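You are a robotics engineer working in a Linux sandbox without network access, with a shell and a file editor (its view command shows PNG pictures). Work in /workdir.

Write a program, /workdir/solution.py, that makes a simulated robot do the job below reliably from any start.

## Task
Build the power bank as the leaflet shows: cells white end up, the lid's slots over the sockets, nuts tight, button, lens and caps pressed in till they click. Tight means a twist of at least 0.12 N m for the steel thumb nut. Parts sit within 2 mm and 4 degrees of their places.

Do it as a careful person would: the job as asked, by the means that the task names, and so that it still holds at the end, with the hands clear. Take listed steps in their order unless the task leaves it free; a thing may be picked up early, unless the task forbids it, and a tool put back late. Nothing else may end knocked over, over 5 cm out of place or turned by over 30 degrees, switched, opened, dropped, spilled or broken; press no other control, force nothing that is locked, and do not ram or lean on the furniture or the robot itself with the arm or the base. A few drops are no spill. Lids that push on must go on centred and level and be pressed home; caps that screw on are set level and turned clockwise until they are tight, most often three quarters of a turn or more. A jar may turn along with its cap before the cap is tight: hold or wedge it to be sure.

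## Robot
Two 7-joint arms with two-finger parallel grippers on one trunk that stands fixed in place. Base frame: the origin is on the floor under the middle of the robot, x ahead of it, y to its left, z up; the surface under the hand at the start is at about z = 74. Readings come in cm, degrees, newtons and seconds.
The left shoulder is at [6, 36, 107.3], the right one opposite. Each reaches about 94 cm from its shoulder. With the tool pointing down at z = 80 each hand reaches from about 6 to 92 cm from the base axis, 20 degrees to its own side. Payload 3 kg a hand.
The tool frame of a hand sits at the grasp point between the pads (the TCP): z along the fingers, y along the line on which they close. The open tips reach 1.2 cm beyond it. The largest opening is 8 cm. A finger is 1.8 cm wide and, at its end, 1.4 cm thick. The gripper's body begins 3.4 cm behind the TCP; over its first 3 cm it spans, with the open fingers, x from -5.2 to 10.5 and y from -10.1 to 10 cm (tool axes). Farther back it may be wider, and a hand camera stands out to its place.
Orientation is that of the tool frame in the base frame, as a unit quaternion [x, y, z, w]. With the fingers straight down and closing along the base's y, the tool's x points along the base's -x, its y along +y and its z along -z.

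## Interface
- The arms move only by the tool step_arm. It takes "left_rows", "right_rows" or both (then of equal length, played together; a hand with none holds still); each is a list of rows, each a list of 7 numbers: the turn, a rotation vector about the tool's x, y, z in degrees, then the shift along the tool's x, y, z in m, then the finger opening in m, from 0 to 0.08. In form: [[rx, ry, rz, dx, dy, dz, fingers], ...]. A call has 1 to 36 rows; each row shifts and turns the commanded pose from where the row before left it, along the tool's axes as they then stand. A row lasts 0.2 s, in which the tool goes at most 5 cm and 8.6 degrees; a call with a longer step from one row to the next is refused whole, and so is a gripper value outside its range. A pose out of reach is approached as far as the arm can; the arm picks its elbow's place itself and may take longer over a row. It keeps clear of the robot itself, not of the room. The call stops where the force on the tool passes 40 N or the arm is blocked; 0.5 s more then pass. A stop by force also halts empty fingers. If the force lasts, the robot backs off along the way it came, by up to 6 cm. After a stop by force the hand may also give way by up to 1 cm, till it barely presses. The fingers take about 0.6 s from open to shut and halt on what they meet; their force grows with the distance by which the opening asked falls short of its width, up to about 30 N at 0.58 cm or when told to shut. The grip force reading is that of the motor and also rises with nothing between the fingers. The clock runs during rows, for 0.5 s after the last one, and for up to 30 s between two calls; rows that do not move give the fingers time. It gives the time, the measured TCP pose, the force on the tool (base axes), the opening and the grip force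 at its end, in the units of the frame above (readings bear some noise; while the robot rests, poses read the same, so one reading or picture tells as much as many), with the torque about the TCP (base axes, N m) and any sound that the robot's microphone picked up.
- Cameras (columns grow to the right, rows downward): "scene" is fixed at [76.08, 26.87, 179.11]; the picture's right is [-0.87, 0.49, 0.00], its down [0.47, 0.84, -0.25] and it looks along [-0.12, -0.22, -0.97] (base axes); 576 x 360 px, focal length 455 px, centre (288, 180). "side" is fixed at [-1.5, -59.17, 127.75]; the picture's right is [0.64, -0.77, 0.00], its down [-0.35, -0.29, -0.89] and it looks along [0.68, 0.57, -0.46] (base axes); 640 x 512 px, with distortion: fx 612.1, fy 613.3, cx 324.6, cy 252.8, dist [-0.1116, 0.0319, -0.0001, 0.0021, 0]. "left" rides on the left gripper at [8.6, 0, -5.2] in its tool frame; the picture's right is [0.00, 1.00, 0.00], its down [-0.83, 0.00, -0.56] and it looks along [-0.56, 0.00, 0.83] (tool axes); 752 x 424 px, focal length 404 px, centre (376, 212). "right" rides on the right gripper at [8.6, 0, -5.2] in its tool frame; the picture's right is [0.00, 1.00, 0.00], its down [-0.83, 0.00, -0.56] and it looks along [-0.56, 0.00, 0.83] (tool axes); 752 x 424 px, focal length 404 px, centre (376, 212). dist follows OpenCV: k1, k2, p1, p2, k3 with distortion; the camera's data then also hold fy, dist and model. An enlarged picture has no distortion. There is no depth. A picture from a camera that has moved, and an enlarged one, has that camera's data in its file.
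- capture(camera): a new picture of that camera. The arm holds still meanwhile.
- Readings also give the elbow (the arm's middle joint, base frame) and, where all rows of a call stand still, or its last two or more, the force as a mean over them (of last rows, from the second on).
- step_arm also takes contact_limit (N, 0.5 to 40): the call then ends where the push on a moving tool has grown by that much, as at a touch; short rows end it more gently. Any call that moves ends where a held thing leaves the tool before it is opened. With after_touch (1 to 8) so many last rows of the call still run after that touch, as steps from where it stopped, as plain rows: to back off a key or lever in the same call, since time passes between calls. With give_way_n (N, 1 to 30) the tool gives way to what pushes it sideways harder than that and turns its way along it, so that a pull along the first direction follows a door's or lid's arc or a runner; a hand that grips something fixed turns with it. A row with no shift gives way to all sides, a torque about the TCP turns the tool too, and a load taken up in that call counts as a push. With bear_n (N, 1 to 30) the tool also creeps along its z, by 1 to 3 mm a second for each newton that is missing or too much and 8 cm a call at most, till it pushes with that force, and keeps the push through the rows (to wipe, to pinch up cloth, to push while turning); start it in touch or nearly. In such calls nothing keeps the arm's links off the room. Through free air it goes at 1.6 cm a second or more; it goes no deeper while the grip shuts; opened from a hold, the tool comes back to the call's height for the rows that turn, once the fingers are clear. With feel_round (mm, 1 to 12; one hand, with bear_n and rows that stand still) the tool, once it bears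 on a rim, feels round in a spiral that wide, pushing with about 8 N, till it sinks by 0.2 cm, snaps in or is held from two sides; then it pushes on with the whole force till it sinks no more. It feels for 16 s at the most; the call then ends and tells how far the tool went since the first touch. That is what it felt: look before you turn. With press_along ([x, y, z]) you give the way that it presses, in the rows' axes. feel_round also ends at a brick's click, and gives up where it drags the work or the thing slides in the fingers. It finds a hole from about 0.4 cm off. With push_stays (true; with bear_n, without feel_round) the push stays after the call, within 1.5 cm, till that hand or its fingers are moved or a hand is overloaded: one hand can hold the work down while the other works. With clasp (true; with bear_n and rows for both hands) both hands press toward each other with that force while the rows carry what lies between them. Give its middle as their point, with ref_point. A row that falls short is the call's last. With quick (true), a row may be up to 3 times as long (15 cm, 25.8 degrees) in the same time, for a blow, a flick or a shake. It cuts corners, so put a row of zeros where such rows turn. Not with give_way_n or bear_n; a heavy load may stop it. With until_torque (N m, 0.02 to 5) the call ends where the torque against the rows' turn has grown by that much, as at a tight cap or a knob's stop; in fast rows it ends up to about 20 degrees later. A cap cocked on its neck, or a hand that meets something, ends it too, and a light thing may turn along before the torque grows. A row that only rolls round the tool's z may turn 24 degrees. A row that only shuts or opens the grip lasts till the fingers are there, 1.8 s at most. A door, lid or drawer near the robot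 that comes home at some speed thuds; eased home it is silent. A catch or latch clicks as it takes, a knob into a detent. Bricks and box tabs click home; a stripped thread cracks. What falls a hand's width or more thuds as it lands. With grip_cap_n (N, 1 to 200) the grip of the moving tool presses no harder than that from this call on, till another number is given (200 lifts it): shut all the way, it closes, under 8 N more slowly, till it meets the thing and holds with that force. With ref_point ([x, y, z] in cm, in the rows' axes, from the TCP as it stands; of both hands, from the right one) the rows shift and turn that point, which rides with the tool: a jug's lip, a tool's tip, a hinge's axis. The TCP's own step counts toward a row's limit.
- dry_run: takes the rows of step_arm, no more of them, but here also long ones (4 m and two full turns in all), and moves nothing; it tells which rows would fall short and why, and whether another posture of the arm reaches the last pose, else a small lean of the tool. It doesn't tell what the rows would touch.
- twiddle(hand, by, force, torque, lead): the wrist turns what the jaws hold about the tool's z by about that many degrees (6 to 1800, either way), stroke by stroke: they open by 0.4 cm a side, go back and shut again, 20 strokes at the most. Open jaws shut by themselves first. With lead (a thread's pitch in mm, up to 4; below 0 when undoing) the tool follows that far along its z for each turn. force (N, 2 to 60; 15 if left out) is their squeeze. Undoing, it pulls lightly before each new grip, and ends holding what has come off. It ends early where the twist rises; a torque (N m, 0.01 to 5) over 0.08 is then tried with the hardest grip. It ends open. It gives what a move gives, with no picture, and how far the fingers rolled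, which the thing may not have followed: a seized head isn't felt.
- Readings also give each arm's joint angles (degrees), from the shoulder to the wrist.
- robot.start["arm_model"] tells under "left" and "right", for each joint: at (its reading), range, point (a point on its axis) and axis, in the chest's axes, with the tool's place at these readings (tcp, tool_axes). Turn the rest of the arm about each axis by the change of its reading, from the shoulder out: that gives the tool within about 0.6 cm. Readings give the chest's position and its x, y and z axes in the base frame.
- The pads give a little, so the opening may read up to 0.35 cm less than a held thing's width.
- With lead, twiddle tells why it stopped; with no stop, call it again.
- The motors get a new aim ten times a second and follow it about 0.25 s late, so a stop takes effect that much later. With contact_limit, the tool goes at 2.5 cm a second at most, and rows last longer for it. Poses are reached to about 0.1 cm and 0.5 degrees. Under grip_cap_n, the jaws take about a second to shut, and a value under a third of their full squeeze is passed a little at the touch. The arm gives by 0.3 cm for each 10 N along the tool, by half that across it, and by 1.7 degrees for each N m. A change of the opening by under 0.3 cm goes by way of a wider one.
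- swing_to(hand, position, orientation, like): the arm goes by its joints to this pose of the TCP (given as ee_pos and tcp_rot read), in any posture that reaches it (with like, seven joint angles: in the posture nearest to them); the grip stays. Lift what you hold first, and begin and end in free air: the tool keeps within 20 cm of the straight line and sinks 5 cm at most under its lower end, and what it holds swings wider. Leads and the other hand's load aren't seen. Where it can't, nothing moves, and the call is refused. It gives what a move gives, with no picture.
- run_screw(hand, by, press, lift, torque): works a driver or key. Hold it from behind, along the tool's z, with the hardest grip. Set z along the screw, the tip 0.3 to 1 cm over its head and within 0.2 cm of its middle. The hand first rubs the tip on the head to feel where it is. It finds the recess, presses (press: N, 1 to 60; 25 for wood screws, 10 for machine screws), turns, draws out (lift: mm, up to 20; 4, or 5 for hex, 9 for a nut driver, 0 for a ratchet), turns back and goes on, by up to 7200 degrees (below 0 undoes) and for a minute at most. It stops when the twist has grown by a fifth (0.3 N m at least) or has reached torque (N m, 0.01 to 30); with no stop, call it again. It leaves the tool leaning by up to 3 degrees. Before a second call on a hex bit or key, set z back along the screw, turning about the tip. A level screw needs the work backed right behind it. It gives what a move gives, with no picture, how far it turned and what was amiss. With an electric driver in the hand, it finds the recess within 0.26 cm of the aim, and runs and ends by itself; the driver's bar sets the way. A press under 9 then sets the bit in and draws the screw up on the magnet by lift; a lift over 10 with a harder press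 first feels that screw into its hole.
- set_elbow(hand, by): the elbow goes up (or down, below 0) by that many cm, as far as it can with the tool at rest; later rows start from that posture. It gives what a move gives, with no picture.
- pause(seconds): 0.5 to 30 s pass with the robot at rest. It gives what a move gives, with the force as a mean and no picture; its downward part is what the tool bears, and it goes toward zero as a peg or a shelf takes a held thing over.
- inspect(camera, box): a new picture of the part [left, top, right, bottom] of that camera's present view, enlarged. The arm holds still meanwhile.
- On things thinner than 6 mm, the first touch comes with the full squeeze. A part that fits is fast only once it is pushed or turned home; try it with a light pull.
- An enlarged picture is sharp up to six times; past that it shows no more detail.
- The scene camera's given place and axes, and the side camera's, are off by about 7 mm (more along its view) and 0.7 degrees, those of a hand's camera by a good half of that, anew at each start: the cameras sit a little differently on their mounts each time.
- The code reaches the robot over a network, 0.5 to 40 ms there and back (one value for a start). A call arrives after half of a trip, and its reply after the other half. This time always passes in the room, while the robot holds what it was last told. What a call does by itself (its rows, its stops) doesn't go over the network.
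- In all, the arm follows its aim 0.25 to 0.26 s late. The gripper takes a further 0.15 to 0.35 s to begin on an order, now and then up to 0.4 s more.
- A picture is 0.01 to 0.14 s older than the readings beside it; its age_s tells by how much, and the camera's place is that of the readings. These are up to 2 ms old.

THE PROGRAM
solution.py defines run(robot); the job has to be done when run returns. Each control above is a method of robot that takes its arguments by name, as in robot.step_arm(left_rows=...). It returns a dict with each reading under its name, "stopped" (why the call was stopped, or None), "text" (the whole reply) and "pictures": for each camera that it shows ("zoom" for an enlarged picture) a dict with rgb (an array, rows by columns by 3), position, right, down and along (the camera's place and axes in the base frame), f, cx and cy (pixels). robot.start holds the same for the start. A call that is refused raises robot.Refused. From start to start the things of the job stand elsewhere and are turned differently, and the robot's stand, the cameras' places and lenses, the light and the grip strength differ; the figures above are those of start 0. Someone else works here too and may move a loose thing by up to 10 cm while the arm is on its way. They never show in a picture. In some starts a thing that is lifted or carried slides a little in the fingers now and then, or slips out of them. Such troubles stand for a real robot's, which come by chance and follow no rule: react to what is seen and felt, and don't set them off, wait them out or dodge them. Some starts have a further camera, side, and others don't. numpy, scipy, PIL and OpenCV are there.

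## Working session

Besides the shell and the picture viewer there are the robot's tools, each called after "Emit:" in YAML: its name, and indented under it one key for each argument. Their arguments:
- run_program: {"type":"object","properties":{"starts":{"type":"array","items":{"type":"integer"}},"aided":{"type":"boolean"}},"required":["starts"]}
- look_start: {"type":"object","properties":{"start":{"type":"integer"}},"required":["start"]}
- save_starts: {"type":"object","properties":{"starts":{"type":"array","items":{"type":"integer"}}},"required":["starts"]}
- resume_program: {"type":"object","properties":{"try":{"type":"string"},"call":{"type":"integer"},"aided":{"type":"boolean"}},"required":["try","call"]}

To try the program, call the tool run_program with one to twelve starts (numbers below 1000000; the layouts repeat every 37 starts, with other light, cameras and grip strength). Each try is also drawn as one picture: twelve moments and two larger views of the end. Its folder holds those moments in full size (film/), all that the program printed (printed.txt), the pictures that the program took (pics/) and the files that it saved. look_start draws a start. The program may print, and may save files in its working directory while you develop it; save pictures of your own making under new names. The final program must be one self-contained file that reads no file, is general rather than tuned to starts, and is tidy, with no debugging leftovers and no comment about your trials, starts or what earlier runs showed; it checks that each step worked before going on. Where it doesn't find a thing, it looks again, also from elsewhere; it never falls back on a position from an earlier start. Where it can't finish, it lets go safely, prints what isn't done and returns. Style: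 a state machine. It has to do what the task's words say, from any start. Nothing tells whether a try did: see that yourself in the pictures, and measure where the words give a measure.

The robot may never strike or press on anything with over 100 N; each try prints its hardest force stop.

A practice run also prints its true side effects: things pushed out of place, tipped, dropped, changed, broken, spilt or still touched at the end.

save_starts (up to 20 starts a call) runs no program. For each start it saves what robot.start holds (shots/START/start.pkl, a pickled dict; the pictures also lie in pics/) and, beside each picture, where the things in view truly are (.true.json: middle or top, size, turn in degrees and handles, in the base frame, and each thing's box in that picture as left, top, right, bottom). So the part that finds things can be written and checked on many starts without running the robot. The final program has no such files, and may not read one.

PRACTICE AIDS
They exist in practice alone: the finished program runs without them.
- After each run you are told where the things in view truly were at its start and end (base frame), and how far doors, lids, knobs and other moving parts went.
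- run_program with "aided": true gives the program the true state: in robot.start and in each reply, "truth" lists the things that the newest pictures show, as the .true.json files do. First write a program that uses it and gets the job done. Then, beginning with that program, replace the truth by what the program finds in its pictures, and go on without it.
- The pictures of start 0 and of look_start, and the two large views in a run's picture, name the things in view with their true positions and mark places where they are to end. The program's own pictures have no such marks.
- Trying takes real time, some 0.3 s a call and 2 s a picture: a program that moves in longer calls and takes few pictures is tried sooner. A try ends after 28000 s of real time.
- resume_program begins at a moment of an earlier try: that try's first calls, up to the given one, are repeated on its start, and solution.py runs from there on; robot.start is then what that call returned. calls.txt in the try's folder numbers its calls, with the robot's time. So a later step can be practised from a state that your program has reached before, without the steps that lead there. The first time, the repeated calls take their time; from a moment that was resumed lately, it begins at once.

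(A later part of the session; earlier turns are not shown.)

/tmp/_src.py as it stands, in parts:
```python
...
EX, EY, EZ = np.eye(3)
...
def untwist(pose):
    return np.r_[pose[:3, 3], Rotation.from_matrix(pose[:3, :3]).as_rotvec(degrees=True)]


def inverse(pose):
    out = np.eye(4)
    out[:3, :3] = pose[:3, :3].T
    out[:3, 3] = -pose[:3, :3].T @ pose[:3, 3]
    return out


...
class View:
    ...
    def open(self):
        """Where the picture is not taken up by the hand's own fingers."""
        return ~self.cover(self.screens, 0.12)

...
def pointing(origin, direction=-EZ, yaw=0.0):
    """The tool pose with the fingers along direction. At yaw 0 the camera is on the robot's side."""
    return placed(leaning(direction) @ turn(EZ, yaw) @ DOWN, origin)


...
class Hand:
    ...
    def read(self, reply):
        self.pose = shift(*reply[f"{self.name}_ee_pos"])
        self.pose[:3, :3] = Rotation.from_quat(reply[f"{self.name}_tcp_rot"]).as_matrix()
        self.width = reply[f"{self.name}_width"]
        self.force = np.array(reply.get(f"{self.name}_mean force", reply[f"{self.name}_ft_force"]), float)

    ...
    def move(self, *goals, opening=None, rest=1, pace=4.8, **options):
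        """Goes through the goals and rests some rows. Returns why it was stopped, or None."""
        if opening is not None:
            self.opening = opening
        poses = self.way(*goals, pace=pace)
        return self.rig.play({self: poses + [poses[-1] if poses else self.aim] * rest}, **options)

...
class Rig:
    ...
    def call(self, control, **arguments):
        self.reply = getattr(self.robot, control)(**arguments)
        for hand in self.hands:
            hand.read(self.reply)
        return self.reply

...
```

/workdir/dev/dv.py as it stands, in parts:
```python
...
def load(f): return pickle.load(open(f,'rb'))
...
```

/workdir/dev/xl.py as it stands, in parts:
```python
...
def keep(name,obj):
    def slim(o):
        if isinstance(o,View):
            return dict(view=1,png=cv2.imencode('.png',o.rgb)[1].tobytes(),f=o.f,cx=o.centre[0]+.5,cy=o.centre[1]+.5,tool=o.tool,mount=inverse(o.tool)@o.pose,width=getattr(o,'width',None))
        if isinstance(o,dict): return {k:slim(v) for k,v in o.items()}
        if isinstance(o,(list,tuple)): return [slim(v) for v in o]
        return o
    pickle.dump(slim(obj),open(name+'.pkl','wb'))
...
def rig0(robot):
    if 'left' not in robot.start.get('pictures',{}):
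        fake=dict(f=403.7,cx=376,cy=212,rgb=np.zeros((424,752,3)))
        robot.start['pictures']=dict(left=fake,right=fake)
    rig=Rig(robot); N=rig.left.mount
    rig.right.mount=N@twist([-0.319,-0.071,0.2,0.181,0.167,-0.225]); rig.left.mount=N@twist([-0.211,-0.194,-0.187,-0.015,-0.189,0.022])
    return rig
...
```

Emit:
run_program:
  starts: [191]
  aided: true

```text
start 191: the program ran to its end; ended at 72 s after 43 calls; force stops 0; side effects: none; picture: runs/035_start191/film.png
truly, at the start (base frame, cm): lithium cell middle [54.2, 39.9, 77.2], turned 47.0 degrees; lithium cell middle [50.9, 20.4, 77.2], turned -127.0 degrees; lithium cell middle [60.6, 25.8, 77.6], turned 4.0 degrees; lithium cell middle [54.2, 11.4, 77.2], turned 11.0 degrees; lithium cell middle [65.4, 34.6, 77.6], turned 98.0 degrees; lithium cell middle [70.8, 34.1, 77.2], turned 61.0 degrees; lithium cell middle [65.4, 25.8, 77.6], turned -168.0 degrees; lithium cell middle [63.4, 6.0, 77.2], turned 120.0 degrees; upright charging board middle [76.2, -12.0, 77.4], turned -90.0 degrees; contact bar middle [71.4, -4.0, 74.6], turned -173.0 degrees; contact bar middle [43.7, -24.1, 74.4], turned -102.0 degrees; socket board middle [67.5, -12.0, 76.7], turned -90.0 degrees; aluminium sleeve middle [78.1, 19.2, 77.9], turned 54.0 degrees; power bank lid middle [74.5, -26.0, 76.5], turned -90.0 degrees; steel thumb nut middle [58.7, 9.3, 74.6], turned -35.0 degrees; steel thumb nut middle [50.0, -8.6, 74.6], turned -23.0 degrees
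truly, at the end (base frame, cm): lithium cell middle [54.2, 39.9, 77.2], turned 47.0 degrees; lithium cell middle [50.9, 20.4, 77.2], turned -127.0 degrees; lithium cell middle [60.6, 25.8, 77.6], turned 4.0 degrees; lithium cell middle [54.2, 11.4, 77.2], turned 11.0 degrees; lithium cell middle [65.4, 34.6, 77.6], turned 98.0 degrees; lithium cell middle [70.8, 34.1, 77.2], turned 61.0 degrees; lithium cell middle [65.4, 25.8, 77.6], turned -168.0 degrees; lithium cell middle [63.4, 6.0, 77.2], turned 120.0 degrees; upright charging board middle [76.2, -12.0, 77.4], turned -90.0 degrees; contact bar middle [74.8, -3.9, 74.4], turned -172.0 degrees; contact bar middle [43.7, -24.1, 74.4], turned -102.0 degrees; socket board middle [67.5, -12.0, 76.7], turned -90.0 degrees; aluminium sleeve middle [78.1, 19.2, 77.9], turned 54.0 degrees; power bank lid middle [74.5, -26.0, 76.5], turned -90.0 degrees; steel thumb nut middle [58.7, 9.3, 74.6], turned -35.0 degrees; steel thumb nut middle [50.0, -8.6, 74.6], turned -23.0 degrees
land +0.11 +0.16 -0.17 +0.19 -0.18 -0.03
  same +0.10 +0.16 -0.17 +0.19 -0.18 -0.03
  fix  +0.09 -0.02 +0.03 -0.36 -0.01 -0.03
  fix  -0.09 -0.05 +0.00 +0.19 -0.18 -0.03
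  fix  -0.05 +0.06 +0.03 +0.28 +0.51 -0.03
  down -0.19 -0.06 +0.11 +0.28 +0.51 -0.03
  down -0.20 -0.16 +0.19 +0.28 +0.51 -0.03
land +0.00 -0.09 +0.15 +0.07 +0.36 -0.10
  same -0.01 -0.09 +0.16 +0.07 +0.36 -0.10
  fix  -0.09 -0.00 -0.05 +0.11 +0.02 +0.24
  fix  +0.04 +0.10 -0.04 +0.11 +0.02 +0.24
  fix  -0.01 -0.03 +0.01 -0.47 +0.05 -0.33
  down +0.05 -0.15 -0.07 -0.47 +0.05 -0.33
  down +0.03 -0.13 +0.09 -0.47 +0.05 -0.33
land -0.06 -0.21 +0.09 -0.22 -0.08 -0.28
  same -0.06 -0.22 +0.09 -0.22 -0.08 -0.28
  fix  +0.14 +0.01 -0.10 -0.15 +0.07 +0.23
  fix  -0.02 +0.12 +0.04 -0.15 +0.07 -0.28
  fix  -0.05 -0.05 -0.03 +0.25 -0.03 +0.23
  down -0.06 -0.03 -0.05 +0.25 -0.03 +0.23
  down -0.10 +0.06 -0.04 +0.25 -0.03 +0.23
land -0.22 +0.22 -0.03 +0.11 +0.04 +0.33
  same -0.21 +0.21 -0.02 +0.11 +0.04 +0.33
  fix  +0.05 -0.12 +0.01 +0.11 +0.04 -0.14
  fix  +0.05 -0.05 -0.01 +0.11 +0.04 -0.14
  fix  -0.04 +0.09 +0.01 +0.11 +0.04 -0.14
  down -0.02 -0.08 -0.17 +0.00 +0.00 -0.14
  down +0.09 -0.11 -0.05 +0.11 +0.04 -0.14
land -0.12 -0.15 -0.25 -0.02 -0.34 +0.04
  same -0.11 -0.15 -0.25 -0.02 -0.34 +0.04
  fix  -0.04 +0.03 +0.07 +0.01 +0.23 +0.04
  fix  -0.03 +0.03 -0.04 -0.02 -0.34 +0.04
  fix  +0.07 +0.02 +0.04 +0.01 +0.23 +0.04
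  down +0.10 +0.03 +0.15 +0.01 +0.23 +0.04
  down +0.16 +0.07 +0.18 +0.01 +0.23 +0.04
{'name': 'contact bar', 'centre': [71.4, -4.0, 74.6], 'size': [8.5, 2.2, 0.9], 'yaw': -173.0, 'tilt': 8, 'foot_top_z': [74.0, 75.2]}
touch z 2.41 err [ 0.09 -0.02  0.18 -0.24  0.08 -0.32] F [-0.1  0.2  0.8] w 0.0 gf 27.6 t 66.1 stopped in row 19 (right hand): TOUCH
drag z 2.14 err [ 3.04  0.36 -0.09 -0.08  0.08 -0.16] F [1.1 0.2 0.6] w 0.0 gf 27.5 t 68.4 
{'name': 'contact bar', 'centre': [72.6, -4.2, 74.4], 'size': [8.5, 2.2, 0.9], 'yaw': -172.0, 'tilt': 0, 'foot_top_z': [74.0, 74.9]}
drag z 2.13 err [ 6.02  0.78 -0.1  -0.08  0.08 -0.16] F [ 0.4 -0.1  3. ] w 0.0 gf 27.7 t 70.8 
{'name': 'contact bar', 'centre': [74.8, -3.9, 74.4], 'size': [8.5, 2.2, 0.9], 'yaw': -172.0, 'tilt': 0, 'foot_top_z': [74.0, 74.9]}
{'name': 'contact bar', 'centre': [74.8, -3.9, 74.4], 'size': [8.5, 2.2, 0.9], 'yaw': -172.0, 'tilt': 0, 'foot_top_z': [74.0, 74.9]}
```

```bash
cd /workdir; cat > dev/e24.py <<'E'
def run(robot):
    rig=rig0(robot); h=rig.right; rng=np.random.default_rng(1); L=[]
    h.move(pointing((66,-10,92),-EZ,0),rest=2)
    def go(tag,rows,**k):
        a=h.pose; rig.call('step_arm',right_rows=[[*map(float,r[3:]),*[float(x)/100 for x in r[:3]],.04] for r in rows]+[[0]*6+[.04]]*2,**k)
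        L.append((tag,np.sum(rows,0),untwist(inverse(a)@h.pose),h.pose))
    for size in (.01,.03,.1,.3,1.5):
        for j in range(12): go(f'x{size}',[np.r_[size*(1 if j<6 or size<.2 else -1),0,0,0,0,0]])
    for j in range(12): go('z8',[np.r_[0,0,.2*(-1)**j,0,0,0]]*8)
    for j in range(12): go('z8c',[np.r_[0,0,.2*(-1)**j,0,0,0]]*8,contact_limit=4)
    for j in range(12): go('z1',[np.r_[0,0,1.6*(-1)**j,0,0,0]])
    for j in range(16): go('rx',[np.r_[0,0,0,.1,0,0]])
    for j in range(12): go('rz',[np.r_[0,0,0,0,0,.15]])
    keep('out',L)
E
dev/mk dev/e24.py
```

```text
1391 solution.py
```

Emit:
run_program:
  starts: [191]
  aided: true

```text
start 191: the program ran to its end; ended at 175 s after 125 calls; force stops 0; side effects: none; picture: runs/036_start191/film.png
truly, at the start (base frame, cm): lithium cell middle [54.2, 39.9, 77.2], turned 47.0 degrees; lithium cell middle [50.9, 20.4, 77.2], turned -127.0 degrees; lithium cell middle [60.6, 25.8, 77.6], turned 4.0 degrees; lithium cell middle [54.2, 11.4, 77.2], turned 11.0 degrees; lithium cell middle [65.4, 34.6, 77.6], turned 98.0 degrees; lithium cell middle [70.8, 34.1, 77.2], turned 61.0 degrees; lithium cell middle [65.4, 25.8, 77.6], turned -168.0 degrees; lithium cell middle [63.4, 6.0, 77.2], turned 120.0 degrees; upright charging board middle [76.2, -12.0, 77.4], turned -90.0 degrees; contact bar middle [71.4, -4.0, 74.6], turned -173.0 degrees; contact bar middle [43.7, -24.1, 74.4], turned -102.0 degrees; socket board middle [67.5, -12.0, 76.7], turned -90.0 degrees; aluminium sleeve middle [78.1, 19.2, 77.9], turned 54.0 degrees; power bank lid middle [74.5, -26.0, 76.5], turned -90.0 degrees; steel thumb nut middle [58.7, 9.3, 74.6], turned -35.0 degrees; steel thumb nut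 middle [50.0, -8.6, 74.6], turned -23.0 degrees
truly, at the end (base frame, cm): lithium cell middle [54.2, 39.9, 77.2], turned 47.0 degrees; lithium cell middle [50.9, 20.4, 77.2], turned -127.0 degrees; lithium cell middle [60.6, 25.8, 77.6], turned 4.0 degrees; lithium cell middle [54.2, 11.4, 77.2], turned 11.0 degrees; lithium cell middle [65.4, 34.6, 77.6], turned 98.0 degrees; lithium cell middle [70.8, 34.1, 77.2], turned 61.0 degrees; lithium cell middle [65.4, 25.8, 77.6], turned -168.0 degrees; lithium cell middle [63.4, 6.0, 77.2], turned 120.0 degrees; upright charging board middle [76.2, -12.0, 77.4], turned -90.0 degrees; contact bar middle [71.4, -4.0, 74.6], turned -173.0 degrees; contact bar middle [43.7, -24.1, 74.4], turned -102.0 degrees; socket board middle [67.5, -12.0, 76.7], turned -90.0 degrees; aluminium sleeve middle [78.1, 19.2, 77.9], turned 54.0 degrees; power bank lid middle [74.5, -26.0, 76.5], turned -90.0 degrees; steel thumb nut middle [58.7, 9.3, 74.6], turned -35.0 degrees; steel thumb nut middle [50.0, -8.6, 74.6], turned -23.0 degrees
```

```bash
cd /workdir; cat > /tmp/o.py <<'E'
exec(open('/workdir/dev/dv.py').read())
L=load(sorted(glob.glob('runs/*_start191/out.pkl'))[-1])
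for tag,g in itertools.groupby(L,key=lambda l:l[0]):
    g=list(g); d=np.array([l[2]-l[1] for l in g]); print(tag,'std',d.std(0).round(3),'cum',d.sum(0).round(2))
    k=3 if tag=='rx' else 5 if tag=='rz' else 0
    print('    moved',np.array([l[2][k] for l in g]).round(2),' y',np.array([l[2][1] for l in g]).round(2))
E
python3 /tmp/o.py
```

```text
x0.01 std [0.044 0.049 0.038 0.    0.    0.   ] cum [ 0.04 -0.17 -0.14  0.    0.    0.  ]
    moved [ 0.02 -0.07  0.   -0.01  0.1   0.01  0.    0.    0.    0.    0.1   0.01]  y [ 0.03 -0.14  0.    0.    0.03  0.    0.    0.    0.    0.    0.01 -0.1 ]
x0.03 std [0.055 0.056 0.056 0.    0.    0.   ] cum [-0.09 -0.07 -0.07  0.    0.    0.  ]
    moved [-0.03  0.03  0.09 -0.09  0.09  0.    0.1   0.    0.08  0.    0.    0.  ]  y [ 0.   -0.11  0.12  0.    0.    0.   -0.1   0.    0.03 -0.01  0.    0.  ]
x0.1 std [0.044 0.067 0.02  0.    0.    0.   ] cum [-0.01 -0.06  0.02  0.    0.    0.  ]
    moved [0.06 0.17 0.07 0.13 0.09 0.08 0.17 0.09 0.11 0.01 0.08 0.13]  y [ 0.09  0.   -0.03 -0.09  0.12  0.01 -0.01  0.    0.04 -0.11  0.01 -0.09]
x0.3 std [0.043 0.047 0.076 0.    0.    0.   ] cum [0.15 0.21 0.   0.   0.   0.  ]
    moved [ 0.35  0.28  0.32  0.27  0.37  0.21 -0.29 -0.27 -0.27 -0.23 -0.31 -0.28]  y [ 0.02  0.06  0.05  0.    0.02 -0.03 -0.06 -0.01  0.02  0.03 -0.02  0.13]
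x1.5 std [0.06  0.069 0.064 0.    0.    0.   ] cum [-0.11  0.03 -0.17  0.    0.    0.  ]
    moved [ 1.51  1.49  1.38  1.55  1.58  1.56 -1.51 -1.51 -1.53 -1.61 -1.55 -1.47]  y [-0.06 -0.03 -0.03  0.02  0.11 -0.13  0.01 -0.04  0.12  0.04 -0.04  0.06]
z8 std [0.037 0.062 0.08  0.    0.    0.   ] cum [ 0.02 -0.13  0.17  0.    0.    0.  ]
    moved [-0.05  0.03  0.01 -0.02  0.02  0.04 -0.04  0.01 -0.06  0.06 -0.02  0.04]  y [-0.1  -0.02 -0.01  0.02 -0.06  0.1  -0.11  0.09  0.02 -0.03  0.01 -0.04]
z8c std [0.065 0.07  0.066 0.    0.    0.   ] cum [0.06 0.02 0.   0.   0.   0.  ]
    moved [-0.08  0.05  0.05 -0.04  0.01 -0.11  0.09  0.01 -0.04 -0.04  0.05  0.11]  y [-0.1   0.08 -0.07  0.16 -0.05 -0.03  0.01  0.   -0.06  0.    0.02  0.06]
z1 std [0.106 0.079 0.074 0.    0.    0.   ] cum [-0.14 -0.02  0.09  0.    0.    0.  ]
    moved [-0.12 -0.15 -0.02  0.15 -0.14 -0.08  0.07  0.16  0.04  0.02  0.05 -0.12]  y [ 0.03 -0.02  0.   -0.03  0.11 -0.14 -0.09  0.11 -0.07  0.12  0.   -0.04]
rx std [0.037 0.063 0.049 0.195 0.038 0.   ] cum [-0.02  0.04 -0.07 -0.11  0.23  0.  ]
    moved [0.   0.   0.   0.46 0.   0.   0.   0.   0.57 0.   0.   0.   0.   0.46 0.   0.  ]  y [ 0.   -0.1   0.12 -0.09  0.01  0.    0.11 -0.    0.01  0.    0.   -0.03  0.   -0.07  0.11 -0.03]
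rz std [0.053 0.045 0.077 0.    0.003 0.217] cum [ 0.12 -0.09 -0.04 -0.    0.02 -0.31]
    moved [0.   0.   0.46 0.   0.   0.57 0.   0.   0.46 0.   0.   0.  ]  y [ 0.02  0.    0.   -0.11  0.   -0.02  0.    0.01 -0.    0.02  0.07 -0.08]
```

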